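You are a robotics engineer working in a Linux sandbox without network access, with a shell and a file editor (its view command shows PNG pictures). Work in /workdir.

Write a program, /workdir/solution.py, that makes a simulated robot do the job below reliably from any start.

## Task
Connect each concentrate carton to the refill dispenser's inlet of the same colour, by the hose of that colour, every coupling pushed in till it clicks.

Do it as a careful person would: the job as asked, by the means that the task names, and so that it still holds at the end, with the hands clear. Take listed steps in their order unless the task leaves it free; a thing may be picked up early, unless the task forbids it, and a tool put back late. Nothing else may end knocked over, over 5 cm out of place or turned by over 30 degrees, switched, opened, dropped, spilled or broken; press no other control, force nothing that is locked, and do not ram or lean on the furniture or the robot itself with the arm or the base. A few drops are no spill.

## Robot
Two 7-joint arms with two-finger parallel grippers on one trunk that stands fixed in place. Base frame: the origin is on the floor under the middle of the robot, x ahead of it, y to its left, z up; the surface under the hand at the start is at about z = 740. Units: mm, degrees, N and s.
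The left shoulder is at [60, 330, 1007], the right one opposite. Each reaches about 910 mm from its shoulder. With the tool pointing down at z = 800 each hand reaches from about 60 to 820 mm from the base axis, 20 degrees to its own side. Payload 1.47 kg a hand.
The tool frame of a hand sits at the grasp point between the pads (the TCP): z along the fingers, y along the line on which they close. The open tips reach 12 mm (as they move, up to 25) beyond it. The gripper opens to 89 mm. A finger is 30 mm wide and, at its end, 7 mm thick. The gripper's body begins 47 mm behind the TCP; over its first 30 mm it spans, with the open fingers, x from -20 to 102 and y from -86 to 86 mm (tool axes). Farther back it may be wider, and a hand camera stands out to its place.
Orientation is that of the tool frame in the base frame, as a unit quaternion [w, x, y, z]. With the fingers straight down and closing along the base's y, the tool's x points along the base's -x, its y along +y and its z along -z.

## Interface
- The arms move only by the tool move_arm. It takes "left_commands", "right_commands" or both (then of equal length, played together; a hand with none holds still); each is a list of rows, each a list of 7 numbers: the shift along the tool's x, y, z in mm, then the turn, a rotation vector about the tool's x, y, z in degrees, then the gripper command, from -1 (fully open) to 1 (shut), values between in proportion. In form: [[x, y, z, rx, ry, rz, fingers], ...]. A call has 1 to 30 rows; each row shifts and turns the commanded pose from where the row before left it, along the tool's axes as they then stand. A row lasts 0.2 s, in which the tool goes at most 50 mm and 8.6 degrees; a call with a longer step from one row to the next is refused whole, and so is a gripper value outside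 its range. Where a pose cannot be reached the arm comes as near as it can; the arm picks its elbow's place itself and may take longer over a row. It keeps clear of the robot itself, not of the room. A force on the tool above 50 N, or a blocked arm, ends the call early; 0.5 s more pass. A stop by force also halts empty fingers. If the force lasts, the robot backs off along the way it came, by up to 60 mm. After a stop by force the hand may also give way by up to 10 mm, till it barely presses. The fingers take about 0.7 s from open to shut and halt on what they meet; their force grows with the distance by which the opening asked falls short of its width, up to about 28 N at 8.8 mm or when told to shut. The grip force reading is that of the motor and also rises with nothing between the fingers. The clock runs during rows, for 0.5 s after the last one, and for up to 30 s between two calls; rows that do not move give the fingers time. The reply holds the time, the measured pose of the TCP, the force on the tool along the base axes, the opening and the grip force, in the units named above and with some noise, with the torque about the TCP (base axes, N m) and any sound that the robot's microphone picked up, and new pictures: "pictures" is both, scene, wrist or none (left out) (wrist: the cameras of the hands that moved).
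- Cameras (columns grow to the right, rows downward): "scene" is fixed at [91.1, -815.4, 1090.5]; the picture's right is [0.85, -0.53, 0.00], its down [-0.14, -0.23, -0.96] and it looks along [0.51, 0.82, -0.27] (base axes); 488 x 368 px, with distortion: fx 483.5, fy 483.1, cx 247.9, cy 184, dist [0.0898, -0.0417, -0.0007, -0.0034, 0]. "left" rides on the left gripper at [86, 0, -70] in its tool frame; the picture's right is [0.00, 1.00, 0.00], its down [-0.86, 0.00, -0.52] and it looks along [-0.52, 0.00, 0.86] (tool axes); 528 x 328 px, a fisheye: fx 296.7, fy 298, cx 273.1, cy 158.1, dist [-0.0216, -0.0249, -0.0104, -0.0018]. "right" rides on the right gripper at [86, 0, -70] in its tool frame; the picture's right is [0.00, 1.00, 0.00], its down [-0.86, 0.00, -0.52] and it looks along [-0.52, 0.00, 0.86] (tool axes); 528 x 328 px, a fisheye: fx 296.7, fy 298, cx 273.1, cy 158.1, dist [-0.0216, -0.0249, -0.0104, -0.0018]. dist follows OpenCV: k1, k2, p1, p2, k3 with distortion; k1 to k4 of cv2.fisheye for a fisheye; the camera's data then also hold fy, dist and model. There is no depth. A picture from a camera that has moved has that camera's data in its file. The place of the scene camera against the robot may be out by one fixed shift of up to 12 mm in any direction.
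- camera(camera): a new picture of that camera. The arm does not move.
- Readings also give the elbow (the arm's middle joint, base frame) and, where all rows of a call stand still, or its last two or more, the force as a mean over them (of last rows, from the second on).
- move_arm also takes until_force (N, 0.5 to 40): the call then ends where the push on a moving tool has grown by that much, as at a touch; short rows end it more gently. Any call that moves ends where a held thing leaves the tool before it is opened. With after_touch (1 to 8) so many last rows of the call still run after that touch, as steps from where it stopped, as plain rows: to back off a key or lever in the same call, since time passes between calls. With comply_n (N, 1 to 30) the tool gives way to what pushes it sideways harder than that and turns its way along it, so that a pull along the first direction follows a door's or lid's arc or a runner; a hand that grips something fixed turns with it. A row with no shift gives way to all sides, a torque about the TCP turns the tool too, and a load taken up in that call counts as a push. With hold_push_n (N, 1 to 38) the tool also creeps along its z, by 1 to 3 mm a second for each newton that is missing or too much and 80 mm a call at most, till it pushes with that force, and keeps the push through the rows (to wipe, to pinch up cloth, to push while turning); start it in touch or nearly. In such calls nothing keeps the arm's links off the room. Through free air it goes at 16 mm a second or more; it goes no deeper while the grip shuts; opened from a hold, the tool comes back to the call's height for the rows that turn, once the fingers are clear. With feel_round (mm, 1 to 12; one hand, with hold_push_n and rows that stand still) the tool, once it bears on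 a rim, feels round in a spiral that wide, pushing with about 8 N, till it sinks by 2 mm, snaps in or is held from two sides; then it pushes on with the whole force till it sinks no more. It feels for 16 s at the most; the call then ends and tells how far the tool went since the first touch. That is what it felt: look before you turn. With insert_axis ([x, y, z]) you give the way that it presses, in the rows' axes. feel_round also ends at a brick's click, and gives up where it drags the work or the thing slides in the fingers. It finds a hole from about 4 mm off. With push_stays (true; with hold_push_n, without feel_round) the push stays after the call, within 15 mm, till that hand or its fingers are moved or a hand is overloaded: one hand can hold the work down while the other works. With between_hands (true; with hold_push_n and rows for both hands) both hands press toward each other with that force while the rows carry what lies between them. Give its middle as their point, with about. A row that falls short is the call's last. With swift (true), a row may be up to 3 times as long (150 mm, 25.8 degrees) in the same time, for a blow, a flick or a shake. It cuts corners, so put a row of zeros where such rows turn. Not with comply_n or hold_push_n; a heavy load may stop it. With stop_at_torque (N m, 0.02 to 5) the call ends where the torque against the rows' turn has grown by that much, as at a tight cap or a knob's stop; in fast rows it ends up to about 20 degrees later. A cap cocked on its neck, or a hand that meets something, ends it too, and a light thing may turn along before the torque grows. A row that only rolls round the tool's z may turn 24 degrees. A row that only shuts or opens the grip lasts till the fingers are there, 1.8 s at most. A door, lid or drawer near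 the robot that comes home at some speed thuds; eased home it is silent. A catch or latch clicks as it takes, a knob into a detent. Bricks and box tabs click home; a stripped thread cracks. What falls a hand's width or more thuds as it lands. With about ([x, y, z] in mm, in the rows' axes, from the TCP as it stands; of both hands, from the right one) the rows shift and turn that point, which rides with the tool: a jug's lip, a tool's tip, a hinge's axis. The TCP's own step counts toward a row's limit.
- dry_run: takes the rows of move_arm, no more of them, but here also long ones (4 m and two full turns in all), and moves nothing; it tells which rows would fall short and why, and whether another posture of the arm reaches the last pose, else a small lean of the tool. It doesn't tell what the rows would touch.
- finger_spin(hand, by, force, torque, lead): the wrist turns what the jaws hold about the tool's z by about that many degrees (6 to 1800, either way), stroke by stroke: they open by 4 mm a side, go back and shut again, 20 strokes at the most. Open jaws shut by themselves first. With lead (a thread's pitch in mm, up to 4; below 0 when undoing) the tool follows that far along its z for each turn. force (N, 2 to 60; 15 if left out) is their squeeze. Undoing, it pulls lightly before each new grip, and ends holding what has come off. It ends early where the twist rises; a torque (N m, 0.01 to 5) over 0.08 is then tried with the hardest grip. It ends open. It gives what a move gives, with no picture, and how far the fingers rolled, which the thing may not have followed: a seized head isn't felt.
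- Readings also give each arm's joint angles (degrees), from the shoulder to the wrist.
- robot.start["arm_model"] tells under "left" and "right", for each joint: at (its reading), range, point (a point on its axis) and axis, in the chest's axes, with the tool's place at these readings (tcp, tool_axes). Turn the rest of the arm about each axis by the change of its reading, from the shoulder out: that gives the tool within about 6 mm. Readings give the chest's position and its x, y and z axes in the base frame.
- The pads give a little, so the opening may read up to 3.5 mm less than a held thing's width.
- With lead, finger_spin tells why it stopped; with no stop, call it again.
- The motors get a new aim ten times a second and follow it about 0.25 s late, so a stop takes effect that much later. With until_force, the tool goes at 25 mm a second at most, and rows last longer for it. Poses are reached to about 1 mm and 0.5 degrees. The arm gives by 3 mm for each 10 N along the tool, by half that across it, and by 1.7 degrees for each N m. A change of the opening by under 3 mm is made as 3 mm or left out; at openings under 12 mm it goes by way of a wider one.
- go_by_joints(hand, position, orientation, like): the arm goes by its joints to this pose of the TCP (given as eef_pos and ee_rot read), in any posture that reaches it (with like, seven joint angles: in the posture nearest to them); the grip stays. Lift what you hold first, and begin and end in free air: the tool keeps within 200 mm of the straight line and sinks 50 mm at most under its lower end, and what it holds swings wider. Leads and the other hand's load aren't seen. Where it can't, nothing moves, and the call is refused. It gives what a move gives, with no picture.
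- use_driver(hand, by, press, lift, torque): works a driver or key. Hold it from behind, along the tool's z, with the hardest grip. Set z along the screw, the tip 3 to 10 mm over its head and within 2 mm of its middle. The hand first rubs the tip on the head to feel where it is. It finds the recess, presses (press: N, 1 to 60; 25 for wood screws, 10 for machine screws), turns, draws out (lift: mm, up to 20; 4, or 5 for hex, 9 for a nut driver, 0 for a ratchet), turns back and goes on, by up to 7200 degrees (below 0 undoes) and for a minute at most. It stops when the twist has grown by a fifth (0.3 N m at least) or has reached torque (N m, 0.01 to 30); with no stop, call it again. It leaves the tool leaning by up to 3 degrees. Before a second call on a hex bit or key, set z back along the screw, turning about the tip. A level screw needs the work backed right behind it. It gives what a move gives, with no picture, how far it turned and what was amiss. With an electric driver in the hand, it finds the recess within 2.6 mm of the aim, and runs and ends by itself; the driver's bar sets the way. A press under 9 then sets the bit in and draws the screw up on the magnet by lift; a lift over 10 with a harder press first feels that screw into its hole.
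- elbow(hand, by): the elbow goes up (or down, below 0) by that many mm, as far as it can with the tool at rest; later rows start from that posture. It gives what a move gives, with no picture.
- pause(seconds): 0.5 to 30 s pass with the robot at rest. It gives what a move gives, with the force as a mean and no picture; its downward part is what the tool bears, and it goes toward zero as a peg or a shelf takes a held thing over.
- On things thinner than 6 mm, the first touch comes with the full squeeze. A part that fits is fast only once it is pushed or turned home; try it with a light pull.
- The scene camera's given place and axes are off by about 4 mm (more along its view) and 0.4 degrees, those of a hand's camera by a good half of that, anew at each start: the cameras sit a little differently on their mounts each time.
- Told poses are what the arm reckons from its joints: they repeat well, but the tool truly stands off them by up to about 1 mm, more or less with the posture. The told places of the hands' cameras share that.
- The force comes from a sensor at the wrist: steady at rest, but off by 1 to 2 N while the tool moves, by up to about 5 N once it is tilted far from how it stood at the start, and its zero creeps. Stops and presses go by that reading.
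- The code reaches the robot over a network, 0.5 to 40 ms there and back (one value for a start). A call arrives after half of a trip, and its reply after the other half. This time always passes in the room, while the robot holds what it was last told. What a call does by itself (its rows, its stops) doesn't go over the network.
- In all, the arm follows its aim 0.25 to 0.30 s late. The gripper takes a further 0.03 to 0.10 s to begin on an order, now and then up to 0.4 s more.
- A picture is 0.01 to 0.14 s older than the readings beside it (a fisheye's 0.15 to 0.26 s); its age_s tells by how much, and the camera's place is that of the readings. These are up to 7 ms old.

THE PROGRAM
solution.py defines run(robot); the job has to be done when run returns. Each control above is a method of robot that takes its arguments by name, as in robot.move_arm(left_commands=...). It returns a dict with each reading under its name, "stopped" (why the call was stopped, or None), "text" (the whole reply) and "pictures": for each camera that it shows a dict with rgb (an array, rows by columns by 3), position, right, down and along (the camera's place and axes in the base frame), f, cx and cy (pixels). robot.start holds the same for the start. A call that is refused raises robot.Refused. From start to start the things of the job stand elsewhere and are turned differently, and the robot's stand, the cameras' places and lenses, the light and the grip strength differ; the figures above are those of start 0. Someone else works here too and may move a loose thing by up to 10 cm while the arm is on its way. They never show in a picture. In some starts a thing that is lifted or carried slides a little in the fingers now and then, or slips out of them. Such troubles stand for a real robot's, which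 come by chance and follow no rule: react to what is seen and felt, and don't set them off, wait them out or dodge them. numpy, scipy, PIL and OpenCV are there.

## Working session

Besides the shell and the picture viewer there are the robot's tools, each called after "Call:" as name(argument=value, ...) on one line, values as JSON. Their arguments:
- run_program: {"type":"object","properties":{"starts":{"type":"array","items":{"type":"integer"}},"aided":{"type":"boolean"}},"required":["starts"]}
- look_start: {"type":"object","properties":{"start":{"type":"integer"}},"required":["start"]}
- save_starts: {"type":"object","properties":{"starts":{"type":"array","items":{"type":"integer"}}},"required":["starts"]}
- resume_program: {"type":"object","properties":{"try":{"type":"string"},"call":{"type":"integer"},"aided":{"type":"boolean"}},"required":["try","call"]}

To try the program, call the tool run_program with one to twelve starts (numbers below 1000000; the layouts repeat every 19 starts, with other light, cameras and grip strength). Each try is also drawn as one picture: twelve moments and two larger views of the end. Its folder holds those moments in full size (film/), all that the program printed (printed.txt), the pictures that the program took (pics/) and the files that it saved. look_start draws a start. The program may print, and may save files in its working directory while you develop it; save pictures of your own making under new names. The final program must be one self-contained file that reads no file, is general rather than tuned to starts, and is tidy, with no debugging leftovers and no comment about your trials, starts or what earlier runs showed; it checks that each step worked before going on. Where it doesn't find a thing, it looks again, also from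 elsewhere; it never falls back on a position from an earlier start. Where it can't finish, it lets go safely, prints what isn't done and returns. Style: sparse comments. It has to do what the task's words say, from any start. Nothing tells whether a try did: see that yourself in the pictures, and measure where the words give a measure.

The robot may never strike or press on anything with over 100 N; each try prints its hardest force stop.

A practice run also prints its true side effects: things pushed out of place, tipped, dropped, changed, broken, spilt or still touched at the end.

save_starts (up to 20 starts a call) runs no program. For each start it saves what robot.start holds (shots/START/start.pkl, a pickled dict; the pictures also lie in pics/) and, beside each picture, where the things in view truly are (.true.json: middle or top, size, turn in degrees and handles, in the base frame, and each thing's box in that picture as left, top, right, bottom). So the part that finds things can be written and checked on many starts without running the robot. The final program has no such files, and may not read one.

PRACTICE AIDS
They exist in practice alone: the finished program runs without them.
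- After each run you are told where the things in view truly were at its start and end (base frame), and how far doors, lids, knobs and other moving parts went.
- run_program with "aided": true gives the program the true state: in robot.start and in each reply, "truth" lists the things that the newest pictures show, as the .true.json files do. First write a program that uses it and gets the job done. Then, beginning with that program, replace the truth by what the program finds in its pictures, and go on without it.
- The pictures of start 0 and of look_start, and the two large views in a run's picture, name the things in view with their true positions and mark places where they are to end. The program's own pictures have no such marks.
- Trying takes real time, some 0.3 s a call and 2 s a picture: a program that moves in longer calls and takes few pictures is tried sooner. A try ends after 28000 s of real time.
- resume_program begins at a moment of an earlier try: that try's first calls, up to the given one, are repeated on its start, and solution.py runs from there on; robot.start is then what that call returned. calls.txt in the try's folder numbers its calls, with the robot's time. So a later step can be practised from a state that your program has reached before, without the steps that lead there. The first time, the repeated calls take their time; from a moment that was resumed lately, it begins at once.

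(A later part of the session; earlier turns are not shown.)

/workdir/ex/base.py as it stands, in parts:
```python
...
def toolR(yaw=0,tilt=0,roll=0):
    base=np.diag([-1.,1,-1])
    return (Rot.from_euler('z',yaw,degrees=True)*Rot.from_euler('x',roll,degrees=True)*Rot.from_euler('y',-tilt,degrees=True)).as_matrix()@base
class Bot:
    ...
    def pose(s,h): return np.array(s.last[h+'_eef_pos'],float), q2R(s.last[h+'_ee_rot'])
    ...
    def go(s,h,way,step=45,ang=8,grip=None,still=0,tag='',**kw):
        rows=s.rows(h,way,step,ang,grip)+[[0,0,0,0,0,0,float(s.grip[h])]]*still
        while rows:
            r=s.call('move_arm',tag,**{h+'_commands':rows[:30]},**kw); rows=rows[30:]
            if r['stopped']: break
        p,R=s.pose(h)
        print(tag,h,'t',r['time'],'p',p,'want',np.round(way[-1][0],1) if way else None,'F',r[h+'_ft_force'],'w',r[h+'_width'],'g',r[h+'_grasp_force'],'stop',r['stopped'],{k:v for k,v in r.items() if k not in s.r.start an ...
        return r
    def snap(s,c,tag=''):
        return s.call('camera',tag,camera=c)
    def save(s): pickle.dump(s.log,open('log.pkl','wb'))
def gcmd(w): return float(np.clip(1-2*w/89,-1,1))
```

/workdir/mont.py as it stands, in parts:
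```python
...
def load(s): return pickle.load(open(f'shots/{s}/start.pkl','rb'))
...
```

Call:
run_program(starts=[0], aided=true)

```text
start 0: the program ran to its end; ended at 17 s after 18 calls; force stops 0; side effects: none; picture: runs/002_start0/film.png
truly, at the start (base frame, mm): purple hose middle [404.0, 88.0, 744.0]; purple hose coupling middle [537.0, 134.0, 749.0], turned -88.0 degrees; purple hose coupling middle [542.0, 55.0, 749.0], turned -87.0 degrees; blue hose middle [334.0, 189.0, 745.0]; blue hose coupling middle [481.0, 180.0, 749.0], turned -110.0 degrees; blue hose coupling middle [424.0, 69.0, 750.0], turned -128.0 degrees; pink hose middle [435.0, -50.0, 744.0]; pink hose coupling middle [574.0, -26.0, 749.0], turned -97.0 degrees; pink hose coupling middle [564.0, -105.0, 749.0], turned -97.0 degrees; green hose middle [386.0, -344.0, 744.0]; green hose coupling middle [526.0, -369.0, 749.0], turned -84.0 degrees; green hose coupling middle [517.0, -289.0, 749.0], turned -84.0 degrees; yellow hose middle [455.0, -221.0, 744.0]; yellow hose coupling middle [594.0, -245.0, 749.0], turned -83.0 degrees; yellow hose coupling middle [585.0, -166.0, 749.0], turned -83.0 degrees; dish liquid carton middle [732.0, -355.0, 790.0], turned -90.0 degrees
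truly, at the end (base frame, mm): purple hose middle [404.0, 88.0, 744.0]; purple hose coupling middle [537.0, 134.0, 749.0], turned -88.0 degrees; purple hose coupling middle [542.0, 55.0, 749.0], turned -87.0 degrees; blue hose middle [334.0, 189.0, 745.0]; blue hose coupling middle [481.0, 180.0, 749.0], turned -110.0 degrees; blue hose coupling middle [424.0, 69.0, 750.0], turned -128.0 degrees; pink hose middle [435.0, -50.0, 744.0]; pink hose coupling middle [574.0, -26.0, 749.0], turned -97.0 degrees; pink hose coupling middle [564.0, -105.0, 749.0], turned -97.0 degrees; green hose middle [386.0, -344.0, 744.0]; green hose coupling middle [526.0, -369.0, 749.0], turned -84.0 degrees; green hose coupling middle [517.0, -289.0, 749.0], turned -84.0 degrees; yellow hose middle [455.0, -221.0, 744.0]; yellow hose coupling middle [594.0, -245.0, 749.0], turned -83.0 degrees; yellow hose coupling middle [585.0, -166.0, 749.0], turned -83.0 degrees; refill dispenser middle [733.0, -105.0, 875.0], turned -90.0 degrees
t joints allow a turn about the tool's z of": [40.0, -350.0]}
d right t 6.7 p [ 599.2 -104.6  829.9] want [ 600 -105  830] F [-0.4, 0.0, -0.2] w 88.7 g 0.0 stop None {'left_mean force': [0.37, -0.15, -0.04], 'right_mean force': [-0.3, 0.4, -0.38], "right joints allow a turn about the tool's z of": [10.0, -360.0]}
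e right t 7.8 p [ 600.1 -105.2  795.2] want [ 600 -105  795] F [-0.4, -0.1, -0.4] w 88.7 g 0.1 stop None {'left_mean force': [0.34, -0.12, 0.04], 'right_mean force': [-0.07, 0.06, -0.65], "right joints allow a turn about the tool's z of": [10.0, -360.0]}
f right t 9.6 p [ 584.7 -166.1  819.5] want [ 585 -166  820] F [-0.6, -0.2, -0.9] w 17.7 g 0.0 stop None {'left_mean force': [0.06, -0.13, -0.04], 'right_mean force': [-0.77, -0.27, -0.68], "right joints allow a turn about the tool's z of": [10.0, -360.0]}
g left t 15.1 p [538.4  41.1 849.3] want [540  40 850] F [-0.3, -0.5, -0.2] w 88.7 g 0.0 stop None {'left_mean force': [-0.16, -0.93, -0.14], 'right_mean force': [-0.6, 0.43, -0.29], "left joints allow a turn about the tool's z of": [0.0, -350.0]}
h left t 15.8 p [538.2  41.  849.3] want [537 110 800] F [0.0, -0.4, -0.1] w 88.7 g 0.1 stop None {'left hand out of reach, approached as far as the arm can': 'row 1 (row 1: joint 7 at its end (1 is at the shoulder); short by 22.0 mm and 8.0 degrees)', "left joints allow a turn about the tool's z of": [0.0, -350.0]}
i right t 17.0 p [ 585.  -166.4  830.4] want [ 585 -166  830] F [-0.3, 0.3, -0.3] w 17.7 g 0.0 stop None {'left_mean force': [-0.18, -0.55, -0.18], 'right_mean force': [-0.41, 0.38, -0.16], "right joints allow a turn about the tool's z of": [10.0, -360.0]}
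time: 17.0
left_eef_pos: [538.3, 41.1, 849.3]
left_ee_rot: [0.108, 0.558, 0.82, -0.071]
left_ft_force: [-0.2, -0.5, -0.1]
left_mean force: [-0.18, -0.55, -0.18]
left_wrist_torque: [0.07, -0.04, 0.02]
left_width: 88.7
left_grasp_force: 0.1
left_joint angles: [143.5, -99.1, -75.3, 111.5, -94.8, 92.1, -175.5]
left_elbow: [323.9, 463.0, 974.1]
right_eef_pos: [585.0, -166.4, 830.4]
right_ee_rot: [-0.002, -0.002, 1.0, -0.001]
right_ft_force: [-0.3, 0.3, -0.3]
right_mean force: [-0.41, 0.38, -0.16]
right_wrist_torque: [-0.04, -0.06, -0.01]
right_width: 17.7
right_grasp_force: 0.0
right_joint angles: [-109.7, -46.1, 115.4, 104.7, 47.6, 61.9, 167.0]
right_elbow: [181.0, -132.1, 1193.9]
right joints allow a turn about the tool's z of: [10.0, -360.0]
chest position: [0.1, -0.1, 1007.0]
chest axes: [[1.0, 0.0, 0.0], [0.0, 1.0, 0.0], [0.0, 0.0, 1.0]]
```

```bash
cd /workdir; ls runs/002_start0 runs/002_start0/pics; cat runs/002_start0/calls.txt | cut -c1-200; cat runs/002_start0/printed.txt | cut -c1-600 | sed -n 2,20p; cat > show.py <<'E'
import sys,cv2,numpy as np
# show.py out scale cols files...
out,sc,cols=sys.argv[1],float(sys.argv[2]),int(sys.argv[3])
ims=[]
for f in sys.argv[4:]:
    im=cv2.imread(f); im=cv2.resize(im,None,fx=sc,fy=sc,interpolation=cv2.INTER_CUBIC if sc>1 else cv2.INTER_AREA)
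    cv2.putText(im,f.split('/')[-1][:-4],(4,14),0,0.5,(0,255,255),1); ims.append(im)
H=max(i.shape[0] for i in ims);W=max(i.shape[1] for i in ims)
ims=[np.pad(i,((0,H-i.shape[0]),(0,W-i.shape[1]),(0,0))) for i in ims]
while len(ims)%cols: ims.append(np.zeros_like(ims[0]))
cv2.imwrite(out,np.vstack([np.hstack(ims[i:i+cols]) for i in range(0,len(ims),cols)]))
E
python3 show.py v/a.png 1.5 2 $(ls runs/002_start0/pics/*.png | grep -v 000_)
```

```text
runs/002_start0:
calls.txt
film
film.png
log.pkl
pics
printed.txt
solution.py

runs/002_start0/pics:
000_left.json
000_left.png
000_right.json
000_right.png
000_scene.json
000_scene.png
002_right.json
002_right.png
004_right.json
004_right.png
006_right.json
006_right.png
009_right.json
009_right.png
011_right.json
011_right.png
013_right.json
013_right.png
016_left.json
016_left.png
017_scene.json
017_scene.png
019_left.json
019_left.png
020_right.json
020_right.png
1 1.8 s move_arm
2 1.8 s camera
3 3.3 s move_arm
4 3.3 s camera
5 4.7 s move_arm
6 4.7 s camera
7 6.7 s move_arm
8 6.7 s camera
9 7.8 s move_arm
10 7.9 s camera
11 9.6 s move_arm
12 9.6 s camera
13 15.1 s move_arm
14 15.1 s camera
15 15.1 s camera
16 15.8 s move_arm
17 15.9 s camera
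18 17.0 s move_arm
a right t 1.8 p [ 519.4 -244.4  899.7] want [ 520 -245  900] F [-0.3, 0.3, -0.4] w 88.7 g 0.1 stop None {'left_mean force': [-0.05, 0.04, 0.03], 'right_mean force': [0.15, 0.53, -0.8], "right joints allow a turn about the tool's z of": [20.0, -360.0]}
dict_keys(['stopped', 'text', 'taken', 'truth', 'pictures'])
taken
b right t 3.3 p [ 580.2 -244.9  829.8] want [ 580 -245  830] F [-0.5, 0.5, -0.1] w 40.1 g 0.0 stop None {'left_mean force': [-0.03, 0.12, -0.01], 'right_mean force': [0.23, 0.35, -0.57], "right joints allow a turn about the tool's z of": [20.0, -360.0]}
c right t 4.7 p [ 585.1 -245.3  791.1] want [ 585 -245  790] F [-0.4, 0.0, -0.3] w 40.1 g 0.0 stop None {'left_mean force': [0.03, 0.04, -0.1], 'right_mean force': [-0.12, 0.08, -0.47], "right joints allow a turn about the tool's z of": [40.0, -350.0]}
d right t 6.7 p [ 599.2 -104.6  829.9] want [ 600 -105  830] F [-0.4, 0.0, -0.2] w 88.7 g 0.0 stop None {'left_mean force': [0.37, -0.15, -0.04], 'right_mean force': [-0.3, 0.4, -0.38], "right joints allow a turn about the tool's z of": [10.0, -360.0]}
e right t 7.8 p [ 600.1 -105.2  795.2] want [ 600 -105  795] F [-0.4, -0.1, -0.4] w 88.7 g 0.1 stop None {'left_mean force': [0.34, -0.12, 0.04], 'right_mean force': [-0.07, 0.06, -0.65], "right joints allow a turn about the tool's z of": [10.0, -360.0]}
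f right t 9.6 p [ 584.7 -166.1  819.5] want [ 585 -166  820] F [-0.6, -0.2, -0.9] w 17.7 g 0.0 stop None {'left_mean force': [0.06, -0.13, -0.04], 'right_mean force': [-0.77, -0.27, -0.68], "right joints allow a turn about the tool's z of": [10.0, -360.0]}
g left t 15.1 p [538.4  41.1 849.3] want [540  40 850] F [-0.3, -0.5, -0.2] w 88.7 g 0.0 stop None {'left_mean force': [-0.16, -0.93, -0.14], 'right_mean force': [-0.6, 0.43, -0.29], "left joints allow a turn about the tool's z of": [0.0, -350.0]}
h left t 15.8 p [538.2  41.  849.3] want [537 110 800] F [0.0, -0.4, -0.1] w 88.7 g 0.1 stop None {'left hand out of reach, approached as far as the arm can': 'row 1 (row 1: joint 7 at its end (1 is at the shoulder); short by 22.0 mm and 8.0 degrees)', "left joints allow a turn about the tool's z of": [0.0, -350.0]}
i right t 17.0 p [ 585.  -166.4  830.4] want [ 585 -166  830] F [-0.3, 0.3, -0.3] w 17.7 g 0.0 stop None {'left_mean force': [-0.18, -0.55, -0.18], 'right_mean force': [-0.41, 0.38, -0.16], "right joints allow a turn about the tool's z of": [10.0, -360.0]}
time: 17.0
left_eef_pos: [538.3, 41.1, 849.3]
left_ee_rot: [0.108, 0.558, 0.82, -0.071]
left_ft_force: [-0.2, -0.5, -0.1]
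left_mean force: [-0.18, -0.55, -0.18]
left_wrist_torque: [0.07, -0.04, 0.02]
left_width: 88.7
left_grasp_force: 0.1
```

View /workdir/v/a.png

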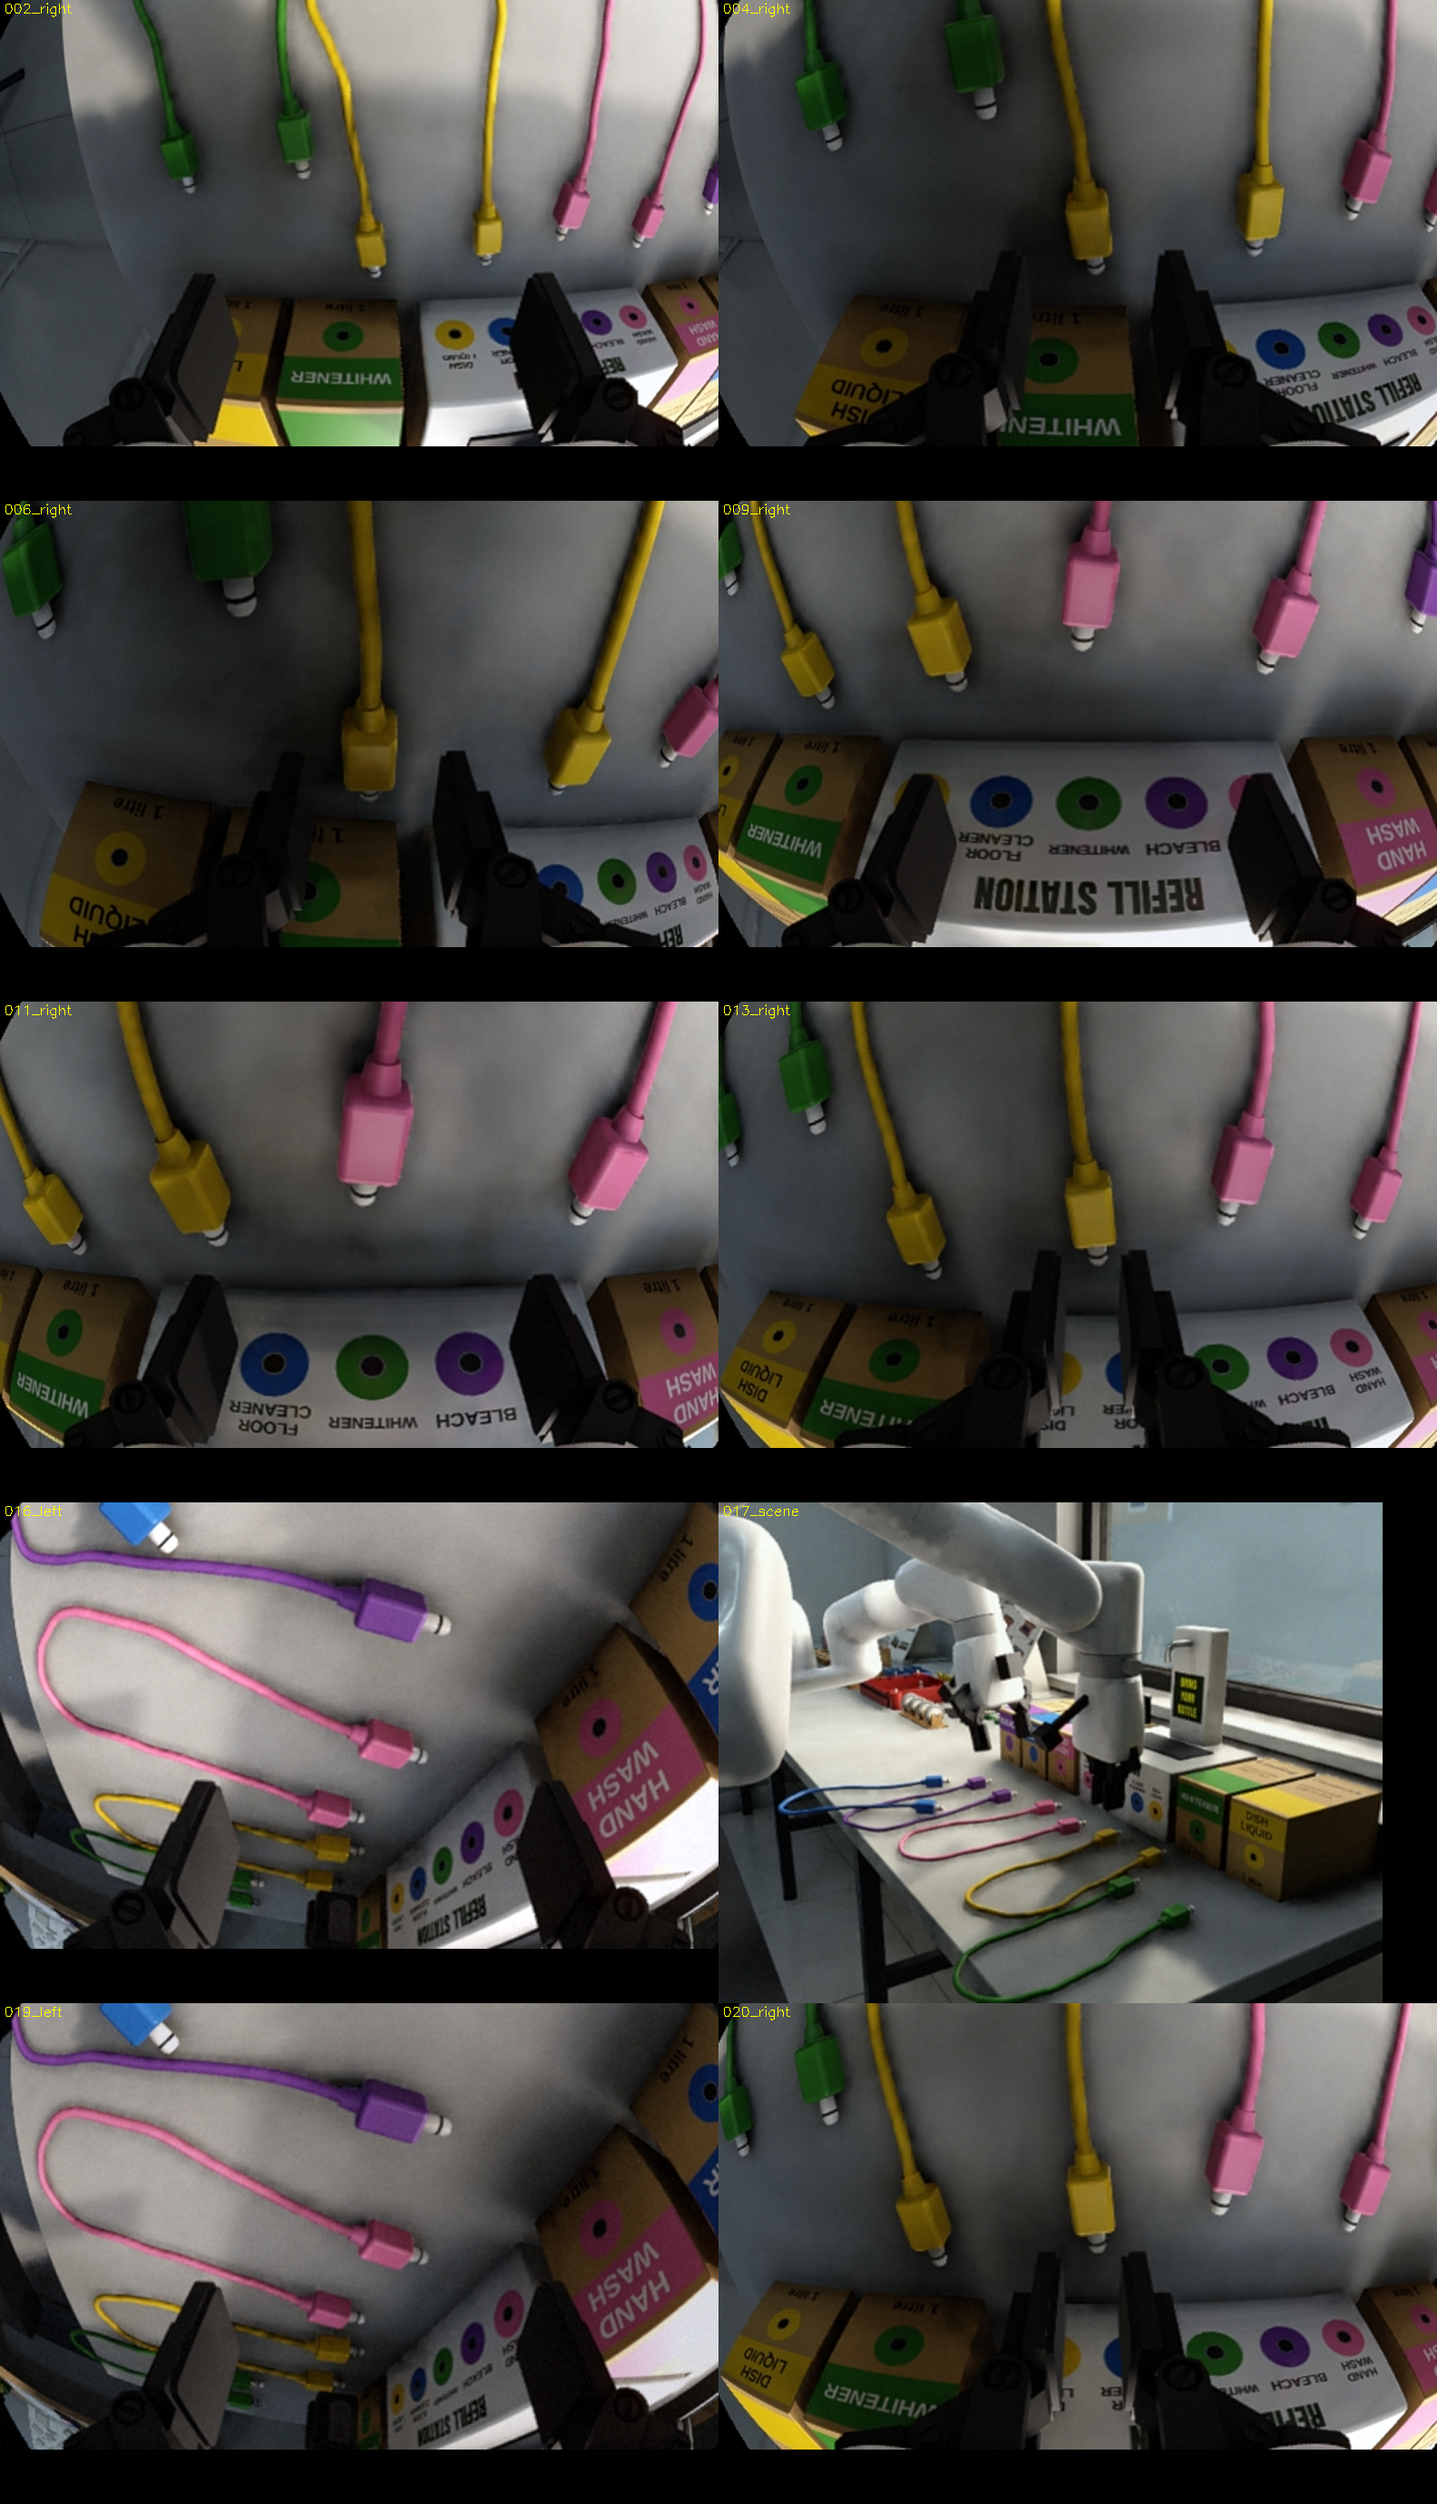

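```bash
cd /workdir; cat > cam.py <<'E'
import numpy as np, cv2, pickle, json
class Cam:
    def __init__(s,p):
        s.rgb=p['rgb']; s.o=np.array(p['position'],float)
        R=np.array([p['right'],p['down'],p['along']],float); u,_,vt=np.linalg.svd(R); s.R=u@vt
        s.f=np.array([p['f'],p.get('fy',p['f'])]); s.c=np.array([p['cx'],p['cy']]); s.k=np.array(p['dist']); s.model=p['model']
    def proj(s,P):
        q=(np.asarray(P,float)-s.o)@s.R.T
        if s.model=='fisheye':
            r=np.hypot(q[...,0],q[...,1])+1e-9; t=np.arctan2(r,q[...,2]); t2=t*t
            td=t*(1+t2*(s.k[0]+t2*(s.k[1]+t2*(s.k[2]+t2*s.k[3]))))
            return q[...,:2]*(td/r)[...,None]*s.f+s.c
        x=q[...,0]/q[...,2];y=q[...,1]/q[...,2];r2=x*x+y*y;k1,k2,p1,p2,k3=s.k
        g=1+r2*(k1+r2*(k2+r2*k3))
        return np.stack([x*g+2*p1*x*y+p2*(r2+2*x*x),y*g+p1*(r2+2*y*y)+2*p2*x*y],-1)*s.f+s.c
    def ray(s,uv):
        d=(np.asarray(uv,float)-s.c)/s.f; td=np.linalg.norm(d,axis=-1)+1e-9; t=td.copy()
        for _ in range(12):
            t2=t*t; t=td/(1+t2*(s.k[0]+t2*(s.k[1]+t2*(s.k[2]+t2*s.k[3]))))
        return np.concatenate([d*(np.sin(t)/td)[...,None],np.cos(t)[...,None]],-1)@s.R
    def plane(s,o,a,b,na,nb,res):
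        A,B=np.meshgrid((np.arange(na)-(na-1)/2)*res,(np.arange(nb)-(nb-1)/2)*res)
        uv=s.proj(np.array(o)+A[...,None]*np.array(a)+B[...,None]*np.array(b)).astype(np.float32)
        return cv2.remap(s.rgb,uv[...,0],uv[...,1],cv2.INTER_CUBIC)
def tri(os_,ds):
    A=np.zeros((3,3));b=np.zeros(3)
    for o,d in zip(os_,ds):
        M=np.eye(3)-np.outer(d,d);A+=M;b+=M@o
    return np.linalg.solve(A,b)
def views(run):
    L=pickle.load(open(f'runs/{run}/log.pkl','rb')); V={}
    for tag,name,kw,r in L:
        for c,p in r.get('pictures',{}).items(): V[tag]=Cam(p)
    return V,L
E
cat > m1.py <<'E'
from cam import *
V,L=views('002_start0')
import pprint
for t in L[1][3]['truth']: 
    if 'hose' not in t['name']: print(t)
for tag,name,kw,r in L:
    for t in r.get('truth',[]):
        if 'hose' not in t['name']: print(tag,t)
ims=[]
for k in ('v1','v4','v5','v6'):
    im=V[k].plane([650,-105,790],[0,-1,0],[0,0,-1],1200,500,0.25).copy()
    for y in range(-140,141,20): cv2.line(im,(int(599.5-y*4),0),(int(599.5-y*4),499),(255,0,0),1)
    for z in range(740,841,10): cv2.line(im,(0,int(249.5-(z-790)*4)),(1199,int(249.5-(z-790)*4)),(255,0,0),1)
    ims.append(im[100:])
cv2.imwrite('v/a.png',np.vstack(ims)[...,::-1])
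ims=[]
for k,c,yaw in (('v5',[564,-105],-7),('v4',[564,-105],-7),('v7',[542,55],3)):
  row=[]
  for z in (758,749):
    a=np.radians(yaw)
    im=V[k].plane([*c,z],[np.cos(a),np.sin(a),0],[np.sin(a),-np.cos(a),0],700,400,0.1).copy()
    for x in range(-30,31,5): cv2.line(im,(350+x*10,0),(350+x*10,399),(255,0,0) if x else (255,255,0),1)
    for y in (-9,0,9): cv2.line(im,(0,200+y*10),(699,200+y*10),(0,255,0),1)
    row.append(im)
  ims.append(np.hstack(row))
cv2.imwrite('v/b.png',np.vstack(ims)[...,::-1])
E
python3 m1.py | cut -c1-400 | sort -u -k2 | head
```

```text
{'name': 'whitener carton', 'centre': [732.0, -265.0, 790.0], 'size': [80.0, 165.0, 100.0], 'yaw': -90.0, 'tilt': 0, 'foot_top_z': [740.0, 840.0]}
d {'name': 'refill dispenser', 'centre': [733.0, -105.0, 875.0], 'size': [210.0, 165.0, 270.0], 'yaw': -90.0, 'tilt': 0, 'foot_top_z': [740.0, 1010.0]}
a {'name': 'whitener carton', 'centre': [732.0, -265.0, 790.0], 'size': [80.0, 165.0, 100.0], 'yaw': -90.0, 'tilt': 0, 'foot_top_z': [740.0, 840.0]}
```

View /workdir/v/a.png

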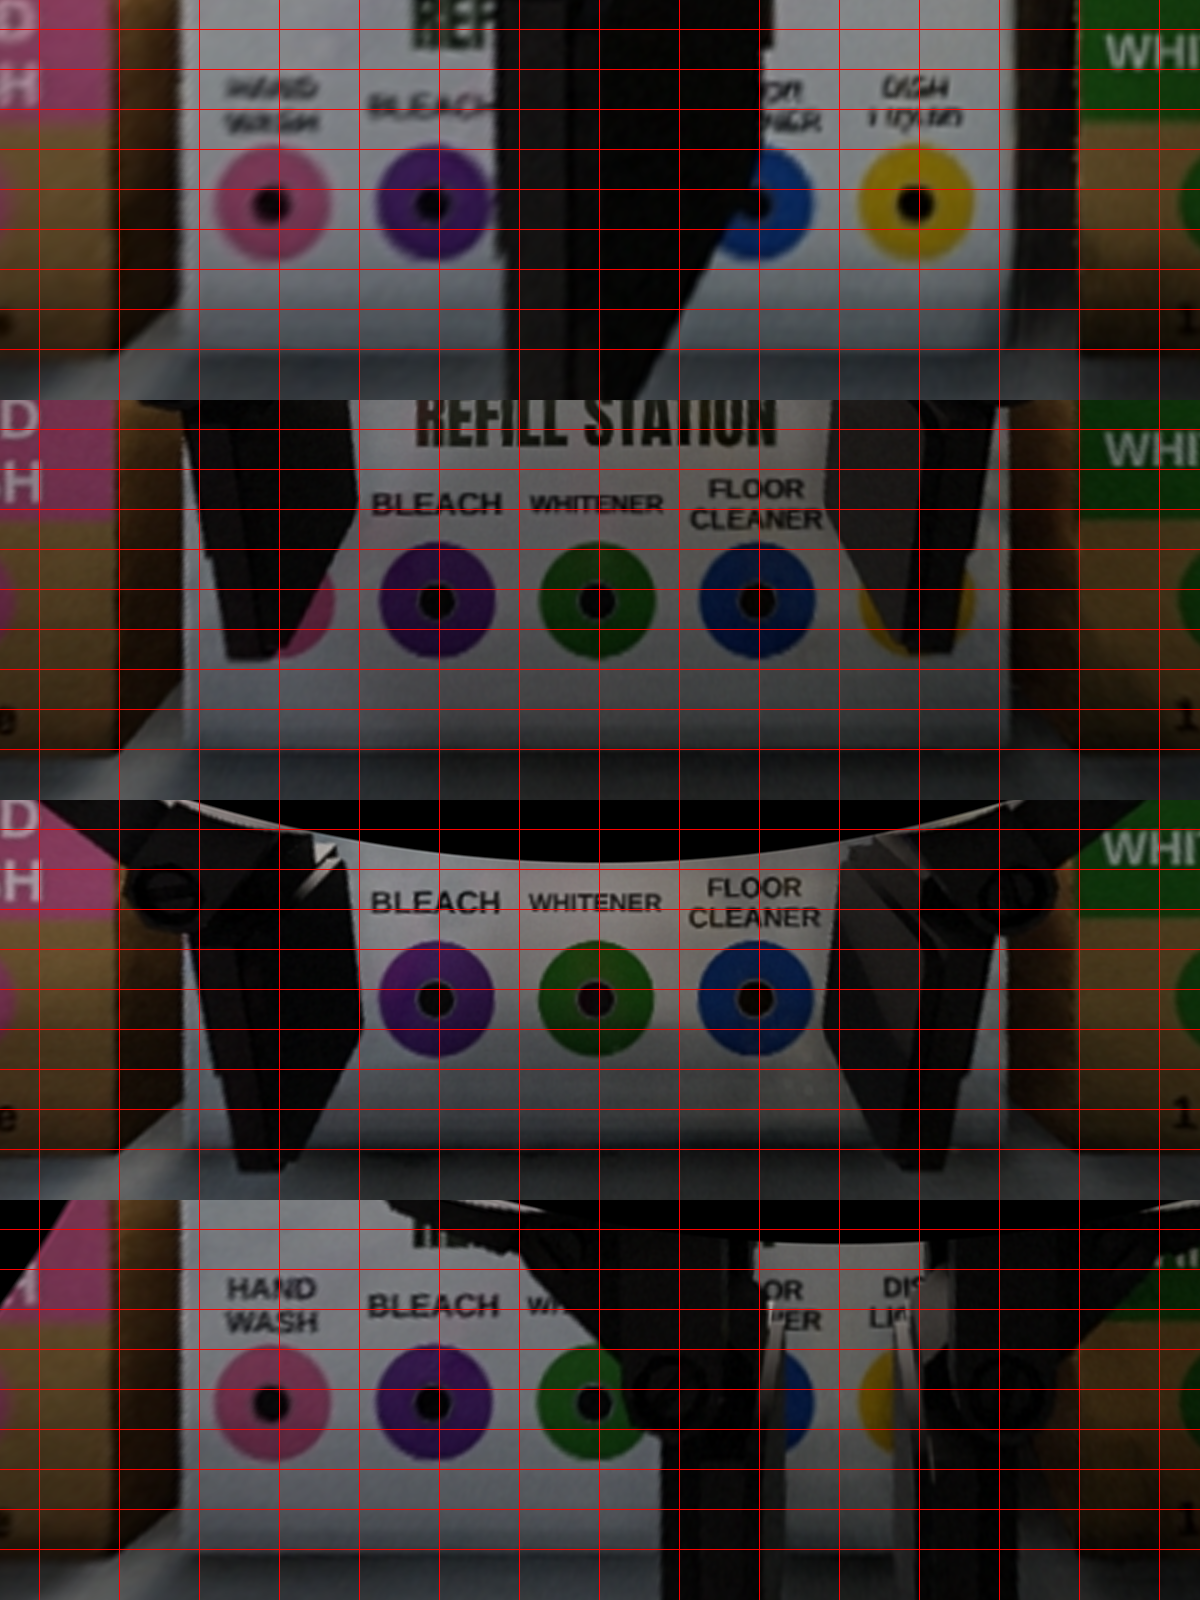

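View /workdir/v/b.png

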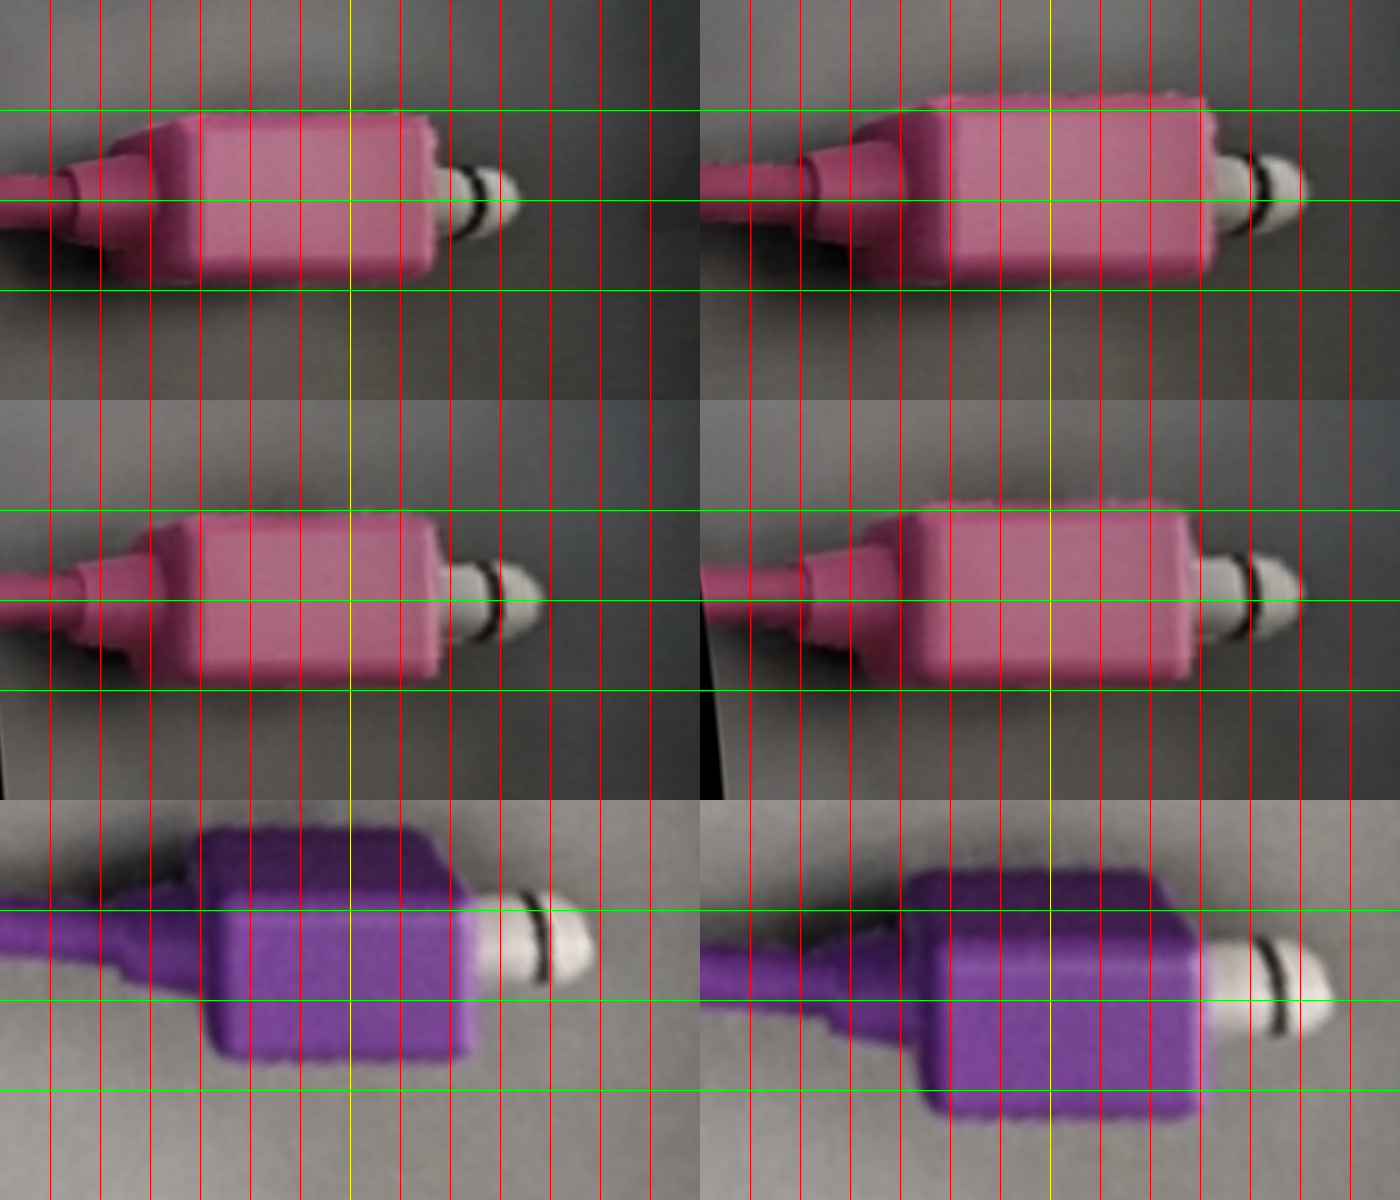

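```bash
cd /workdir; python3 - <<'E'
import pickle
for s in range(19):
    d=pickle.load(open(f'shots/{s}/start.pkl','rb'))
    print(s,d['left_joint angles'],d['right_joint angles'], [round(float(v),1) for v in (d['pictures']['right']['f'],d['pictures']['right']['cx'])])
E
cat > ex/e2.py <<'E'
L=24.3
def unit(yaw): return np.array([np.cos(np.radians(yaw)),np.sin(np.radians(yaw)),0])
def offs(t):
    t=np.radians(t); return 3+L*np.sin(t)+15*np.cos(t), 1.5+L*np.cos(t)+15*np.sin(t)-9
def tcp(front,yaw,t):
    a,z=offs(t); return np.array(front,float)-a*unit(yaw)+[0,0,z]
def pick(b,h,c,yaw,t):
    f=np.array(c,float)+10.5*unit(yaw); p=tcp(f,yaw,t); R=toolR(yaw,t)
    b.go(h,[(p+[0,0,50],R)],grip=gcmd(32),still=1,tag='over')
    b.go(h,[(p,R)],step=15,still=1,tag='down')
    b.go(h,[],grip=1,still=4,tag='shut',pictures='wrist')
    b.go(h,[(p+[-10,0,50],R)],step=15,still=1,tag='up',pictures='wrist')
def run(robot):
    b=Bot(robot); h='right'
    try:
        for w in (18,32,50):
            b.go(h,[([560,-205,775],toolR(0,0))],grip=gcmd(w),still=4,tag='t')
            b.go(h,[([560,-205,755],toolR(0,0))],step=1,until_force=3,tag='touch%d'%w)
        b.go(h,[([560,-205,800],toolR(0,0))],tag='t')
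        t=12
        pick(b,h,[585,-166,749],7,t)
        s=np.array([650.,-185,777]); R=toolR(0,t)
        b.go(h,[(tcp(s-[35,0,0],0,t),R)],step=25,still=2,tag='pre',pictures='both')
        for d in (18,14,11,8,6,4,3,2,1,0,-1,-2,-3,-4,-5):
            r=b.go(h,[(tcp(s-[d,0,0],0,t),R)],still=2,tag='in%d'%d)
            if r['right_ft_force'][0]<-35: break
        print(r['text']); b.snap(h,'in')
        b.go(h,[],grip=gcmd(28),still=3,tag='open',pictures='wrist')
        p,R=b.pose(h); b.go(h,[(p+[-10,0,50],R)],tag='up',pictures='wrist')
        pick(b,h,[594,-245,749],7,t)
        s=np.array([649.5,-355,777]); R=toolR(0,t)
        b.go(h,[(tcp(s-[25,0,0],0,t),R)],step=25,still=2,tag='pre',pictures='both')
        r=b.go(h,[(tcp(s+[10,0,0],0,t),R)],step=2,until_force=35,tag='push',pictures='both'); print(r['text'])
        b.go(h,[],grip=gcmd(28),still=3,tag='open',pictures='wrist')
        p,R=b.pose(h); r=b.go(h,[(p+[-10,0,50],R)],tag='up',pictures='wrist'); print(r['truth'])
    finally:
        b.save()
E
sed -i "s/and k!='truth'})/and k!='truth' and 'allow' not in k and ('mean' not in k or h in k)})/" ex/base.py
cat ex/base.py ex/e2.py > solution.py
```

```text
0 [82.0, -17.1, -48.3, 112.5, -12.9, 79.4, -142.6] [-72.0, -22.1, 60.6, 114.2, 19.7, 77.8, 162.5] [296.7, 273.1]
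1 [61.0, -24.0, -37.1, 112.9, -14.3, 86.8, -152.8] [82.1, -28.4, -46.9, 114.9, -20.4, 85.6, -139.6] [296.7, 273.1]
2 [60.7, -25.0, -22.0, 114.5, -9.1, 88.8, -139.2] [81.5, -30.1, -47.5, 119.2, -21.9, 82.7, -138.8] [296.7, 273.1]
3 [82.2, -40.0, -48.5, 126.0, -28.9, 84.0, -135.3] [58.1, -21.5, -19.7, 118.0, -7.2, 82.4, -139.4] [296.7, 273.1]
4 [52.2, -19.5, -14.5, 114.6, -4.8, 84.4, -141.1] [73.7, -42.5, -42.2, 126.6, -27.1, 87.8, -139.1] [296.7, 273.1]
5 [81.3, -43.3, -47.2, 126.6, -30.4, 86.5, -134.8] [46.5, -15.9, -8.7, 110.6, -2.4, 85.2, -141.6] [296.7, 273.1]
6 [35.3, -10.3, 4.0, 111.7, 0.7, 78.6, -140.8] [75.2, -41.9, -40.9, 120.6, -26.0, 93.1, -139.2] [296.7, 273.1]
7 [63.1, -24.5, -23.4, 112.5, -9.5, 90.1, -138.5] [47.8, -14.4, -9.5, 104.0, -2.4, 90.2, -141.4] [296.7, 273.1]
8 [63.6, -30.4, -24.1, 113.5, -12.0, 94.6, -138.5] [41.7, -7.7, -12.3, 113.4, -1.7, 74.1, -150.2] [296.7, 273.1]
9 [62.7, -13.4, -32.5, 112.8, -7.3, 78.7, -147.6] [86.5, -49.0, -48.5, 117.5, -34.8, 98.1, -135.7] [296.7, 273.1]
10 [35.3, -12.0, 2.9, 109.9, 0.6, 82.1, -141.9] [63.5, -35.9, -24.6, 118.8, -14.2, 94.5, -137.9] [296.7, 273.1]
11 [60.4, -29.4, -22.2, 115.3, -10.7, 92.2, -139.6] [56.3, -22.6, -18.5, 114.3, -7.0, 87.2, -140.4] [296.7, 273.1]
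12 [54.7, -23.9, -17.8, 117.9, -7.1, 85.1, -140.9] [63.1, -34.5, -44.8, 125.5, -23.8, 81.3, -152.3] [296.7, 273.1]
13 [68.9, -32.3, -28.0, 117.7, -14.5, 91.4, -135.6] [58.2, -11.5, -28.3, 112.8, -5.6, 77.4, -148.4] [296.7, 273.1]
14 [42.8, -19.6, -7.4, 110.8, -2.5, 88.7, -144.1] [74.5, -42.7, -41.3, 123.5, -26.7, 91.2, -139.0] [296.7, 273.1]
15 [62.3, -27.9, -23.6, 117.3, -10.9, 88.6, -138.5] [60.0, -11.2, -30.0, 113.8, -5.7, 76.0, -148.0] [296.7, 273.1]
16 [19.2, 2.6, 11.0, 96.8, -0.6, 80.6, -149.5] [79.4, -33.3, -44.1, 115.6, -22.4, 89.7, -139.6] [296.7, 273.1]
17 [40.4, -20.5, -5.7, 117.1, -2.1, 83.1, -144.6] [92.2, -37.1, -53.3, 108.9, -29.0, 94.7, -137.5] [296.7, 273.1]
18 [81.1, -24.8, -47.1, 115.4, -18.0, 82.5, -140.8] [81.2, -30.5, -47.1, 119.0, -22.0, 83.3, -138.9] [296.7, 273.1]
```

Call:
run_program(starts=[0], aided=true)

```text
start 0: the program ran to its end; ended at 46 s after 29 calls; force stops 1, the hardest at 50 N; side effects: none; picture: runs/003_start0/film.png
truly, at the start (base frame, mm): purple hose middle [404.0, 88.0, 744.0]; purple hose coupling middle [537.0, 134.0, 749.0], turned -88.0 degrees; purple hose coupling middle [542.0, 55.0, 749.0], turned -87.0 degrees; blue hose middle [334.0, 189.0, 745.0]; blue hose coupling middle [481.0, 180.0, 749.0], turned -110.0 degrees; blue hose coupling middle [424.0, 69.0, 750.0], turned -128.0 degrees; pink hose middle [435.0, -50.0, 744.0]; pink hose coupling middle [574.0, -26.0, 749.0], turned -97.0 degrees; pink hose coupling middle [564.0, -105.0, 749.0], turned -97.0 degrees; green hose middle [386.0, -344.0, 744.0]; green hose coupling middle [526.0, -369.0, 749.0], turned -84.0 degrees; green hose coupling middle [517.0, -289.0, 749.0], turned -84.0 degrees; yellow hose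 middle [455.0, -221.0, 744.0]; yellow hose coupling middle [594.0, -245.0, 749.0], turned -83.0 degrees; yellow hose coupling middle [585.0, -166.0, 749.0], turned -83.0 degrees; dish liquid carton middle [732.0, -355.0, 790.0], turned -90.0 degrees
truly, at the end (base frame, mm): purple hose middle [404.0, 88.0, 744.0]; purple hose coupling middle [537.0, 134.0, 749.0], turned -88.0 degrees; purple hose coupling middle [542.0, 55.0, 749.0], turned -87.0 degrees; blue hose middle [334.0, 189.0, 745.0]; blue hose coupling middle [481.0, 180.0, 749.0], turned -110.0 degrees; blue hose coupling middle [424.0, 69.0, 750.0], turned -128.0 degrees; pink hose middle [435.0, -50.0, 744.0]; pink hose coupling middle [574.0, -26.0, 749.0], turned -97.0 degrees; pink hose coupling middle [564.0, -105.0, 749.0], turned -97.0 degrees; green hose middle [386.0, -344.0, 744.0]; green hose coupling middle [526.0, -369.0, 749.0], turned -84.0 degrees; green hose coupling middle [517.0, -289.0, 749.0], turned -84.0 degrees; yellow hose middle [489.0, -279.0, 746.0]; yellow hose coupling middle [625.0, -361.0, 749.0], turned -103.0 degrees; yellow hose coupling middle [618.0, -186.0, 749.0], turned -73.0 degrees; dish liquid carton middle [733.0, -355.0, 790.0], turned -90.0 degrees
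], 'corners': [[318.0, 115.0, 743.0], [339.0, 37.0, 743.0], [520.0, 54.0, 749.0], [515.0, 134.0, 749.0]], 'top_z': 749.0}, {'name': 'purple hose coupling', 'centre': [537.0, 134.0, 749.0], 'size': [18.0, 18.0, 49.0], 'yaw': -88.0, 'tilt': 90, 'foot_top_z': [740.0, 758.0]}, {'name': 'purple hose coupling', 'centre': [542.0, 55.0, 749.0], 'size': [18.0, 18.0, 49.0], 'yaw': -87.0, 'tilt': 90, 'foot_top_z': [740.0, 758.0]}, {'name': 'blue hose', 'centre': [334.0, 189.0, 745.0], 'corners': [[246.0, 193.0, 740.0], [406.0, 83.0, 751.0], [460.0, 188.0, 749.0], [289.0, 259.0, 742.0]], 'top_z': 751.0}, {'name': 'blue hose coupling', 'centre': [481.0, 180.0, 749.0], 'size': [18.0, 18.0, 49.0], 'yaw': -110.0, 'tilt': 90, 'foot_top_z': [740.0, 758.0]}, {'name': 'blue hose coupling', 'centre': [424.0, 69.0, 750.0], 'size': [18.0, 18.0, 49.0], 'yaw': -128.0, 'tilt': 86, 'foot_top_z': [739.0, 760.0]}, {'name': 'pink hose', 'centre': [435.0, -50.0, 744.0], 'corners': [[355.0, -84.0, 743.0], [542.0, -103.0, 749.0], [551.0, -23.0, 749.0], [368.0, -2.0, 743.0]], 'top_z': 749.0}, {'name': 'pink hose coupling', 'centre': [574.0, -26.0, 749.0], 'size': [18.0, 18.0, 49.0], 'yaw': -97.0, 'tilt': 90, 'foot_top_z': [740.0, 758.0]}, {'name': 'pink hose coupling', 'centre': [564.0, -105.0, 749.0], 'size': [18.0, 18.0, 49.0], 'yaw': -97.0, 'tilt': 90, 'foot_top_z': [740.0, 758.0]}, {'name': 'green hose', 'centre': [386.0, -344.0, 744.0], 'corners': [[301.0, -323.0, 743.0], [307.0, -385.0, 743.0], [503.0, -371.0, 749.0], [494.0, -292.0, 749.0]], 'top_z': 749.0}, {'name': 'green hose coupling', 'centre': [526.0, -369.0, 749.0], 'size': [18.0, 18.0, 49.0], 'yaw': -84.0, 'tilt': 90, 'foot_top_z': [740.0, 758.0]}, {'name': 'green hose coupling', 'centre': [517.0, -289.0, 749.0], 'size': [18.0, 18.0, 49.0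], 'yaw': -84.0, 'tilt': 90, 'foot_top_z': [740.0, 758.0]}, {'name': 'yellow hose', 'centre': [489.0, -279.0, 746.0], 'corners': [[405.0, -251.0, 747.0], [419.0, -325.0, 748.0], [603.0, -356.0, 749.0], [596.0, -193.0, 749.0]], 'top_z': 749.0}, {'name': 'yellow hose coupling', 'centre': [625.0, -361.0, 749.0], 'size': [18.0, 18.0, 49.0], 'yaw': -103.0, 'tilt': 90, 'foot_top_z': [740.0, 758.0]}, {'name': 'yellow hose coupling', 'centre': [618.0, -186.0, 749.0], 'size': [18.0, 18.0, 49.0], 'yaw': -73.0, 'tilt': 90, 'foot_top_z': [740.0, 758.0]}, {'name': 'dish liquid carton', 'centre': [733.0, -355.0, 790.0], 'size': [80.0, 165.0, 100.0], 'yaw': -90.0, 'tilt': 0, 'foot_top_z': [740.0, 840.0]}]
```

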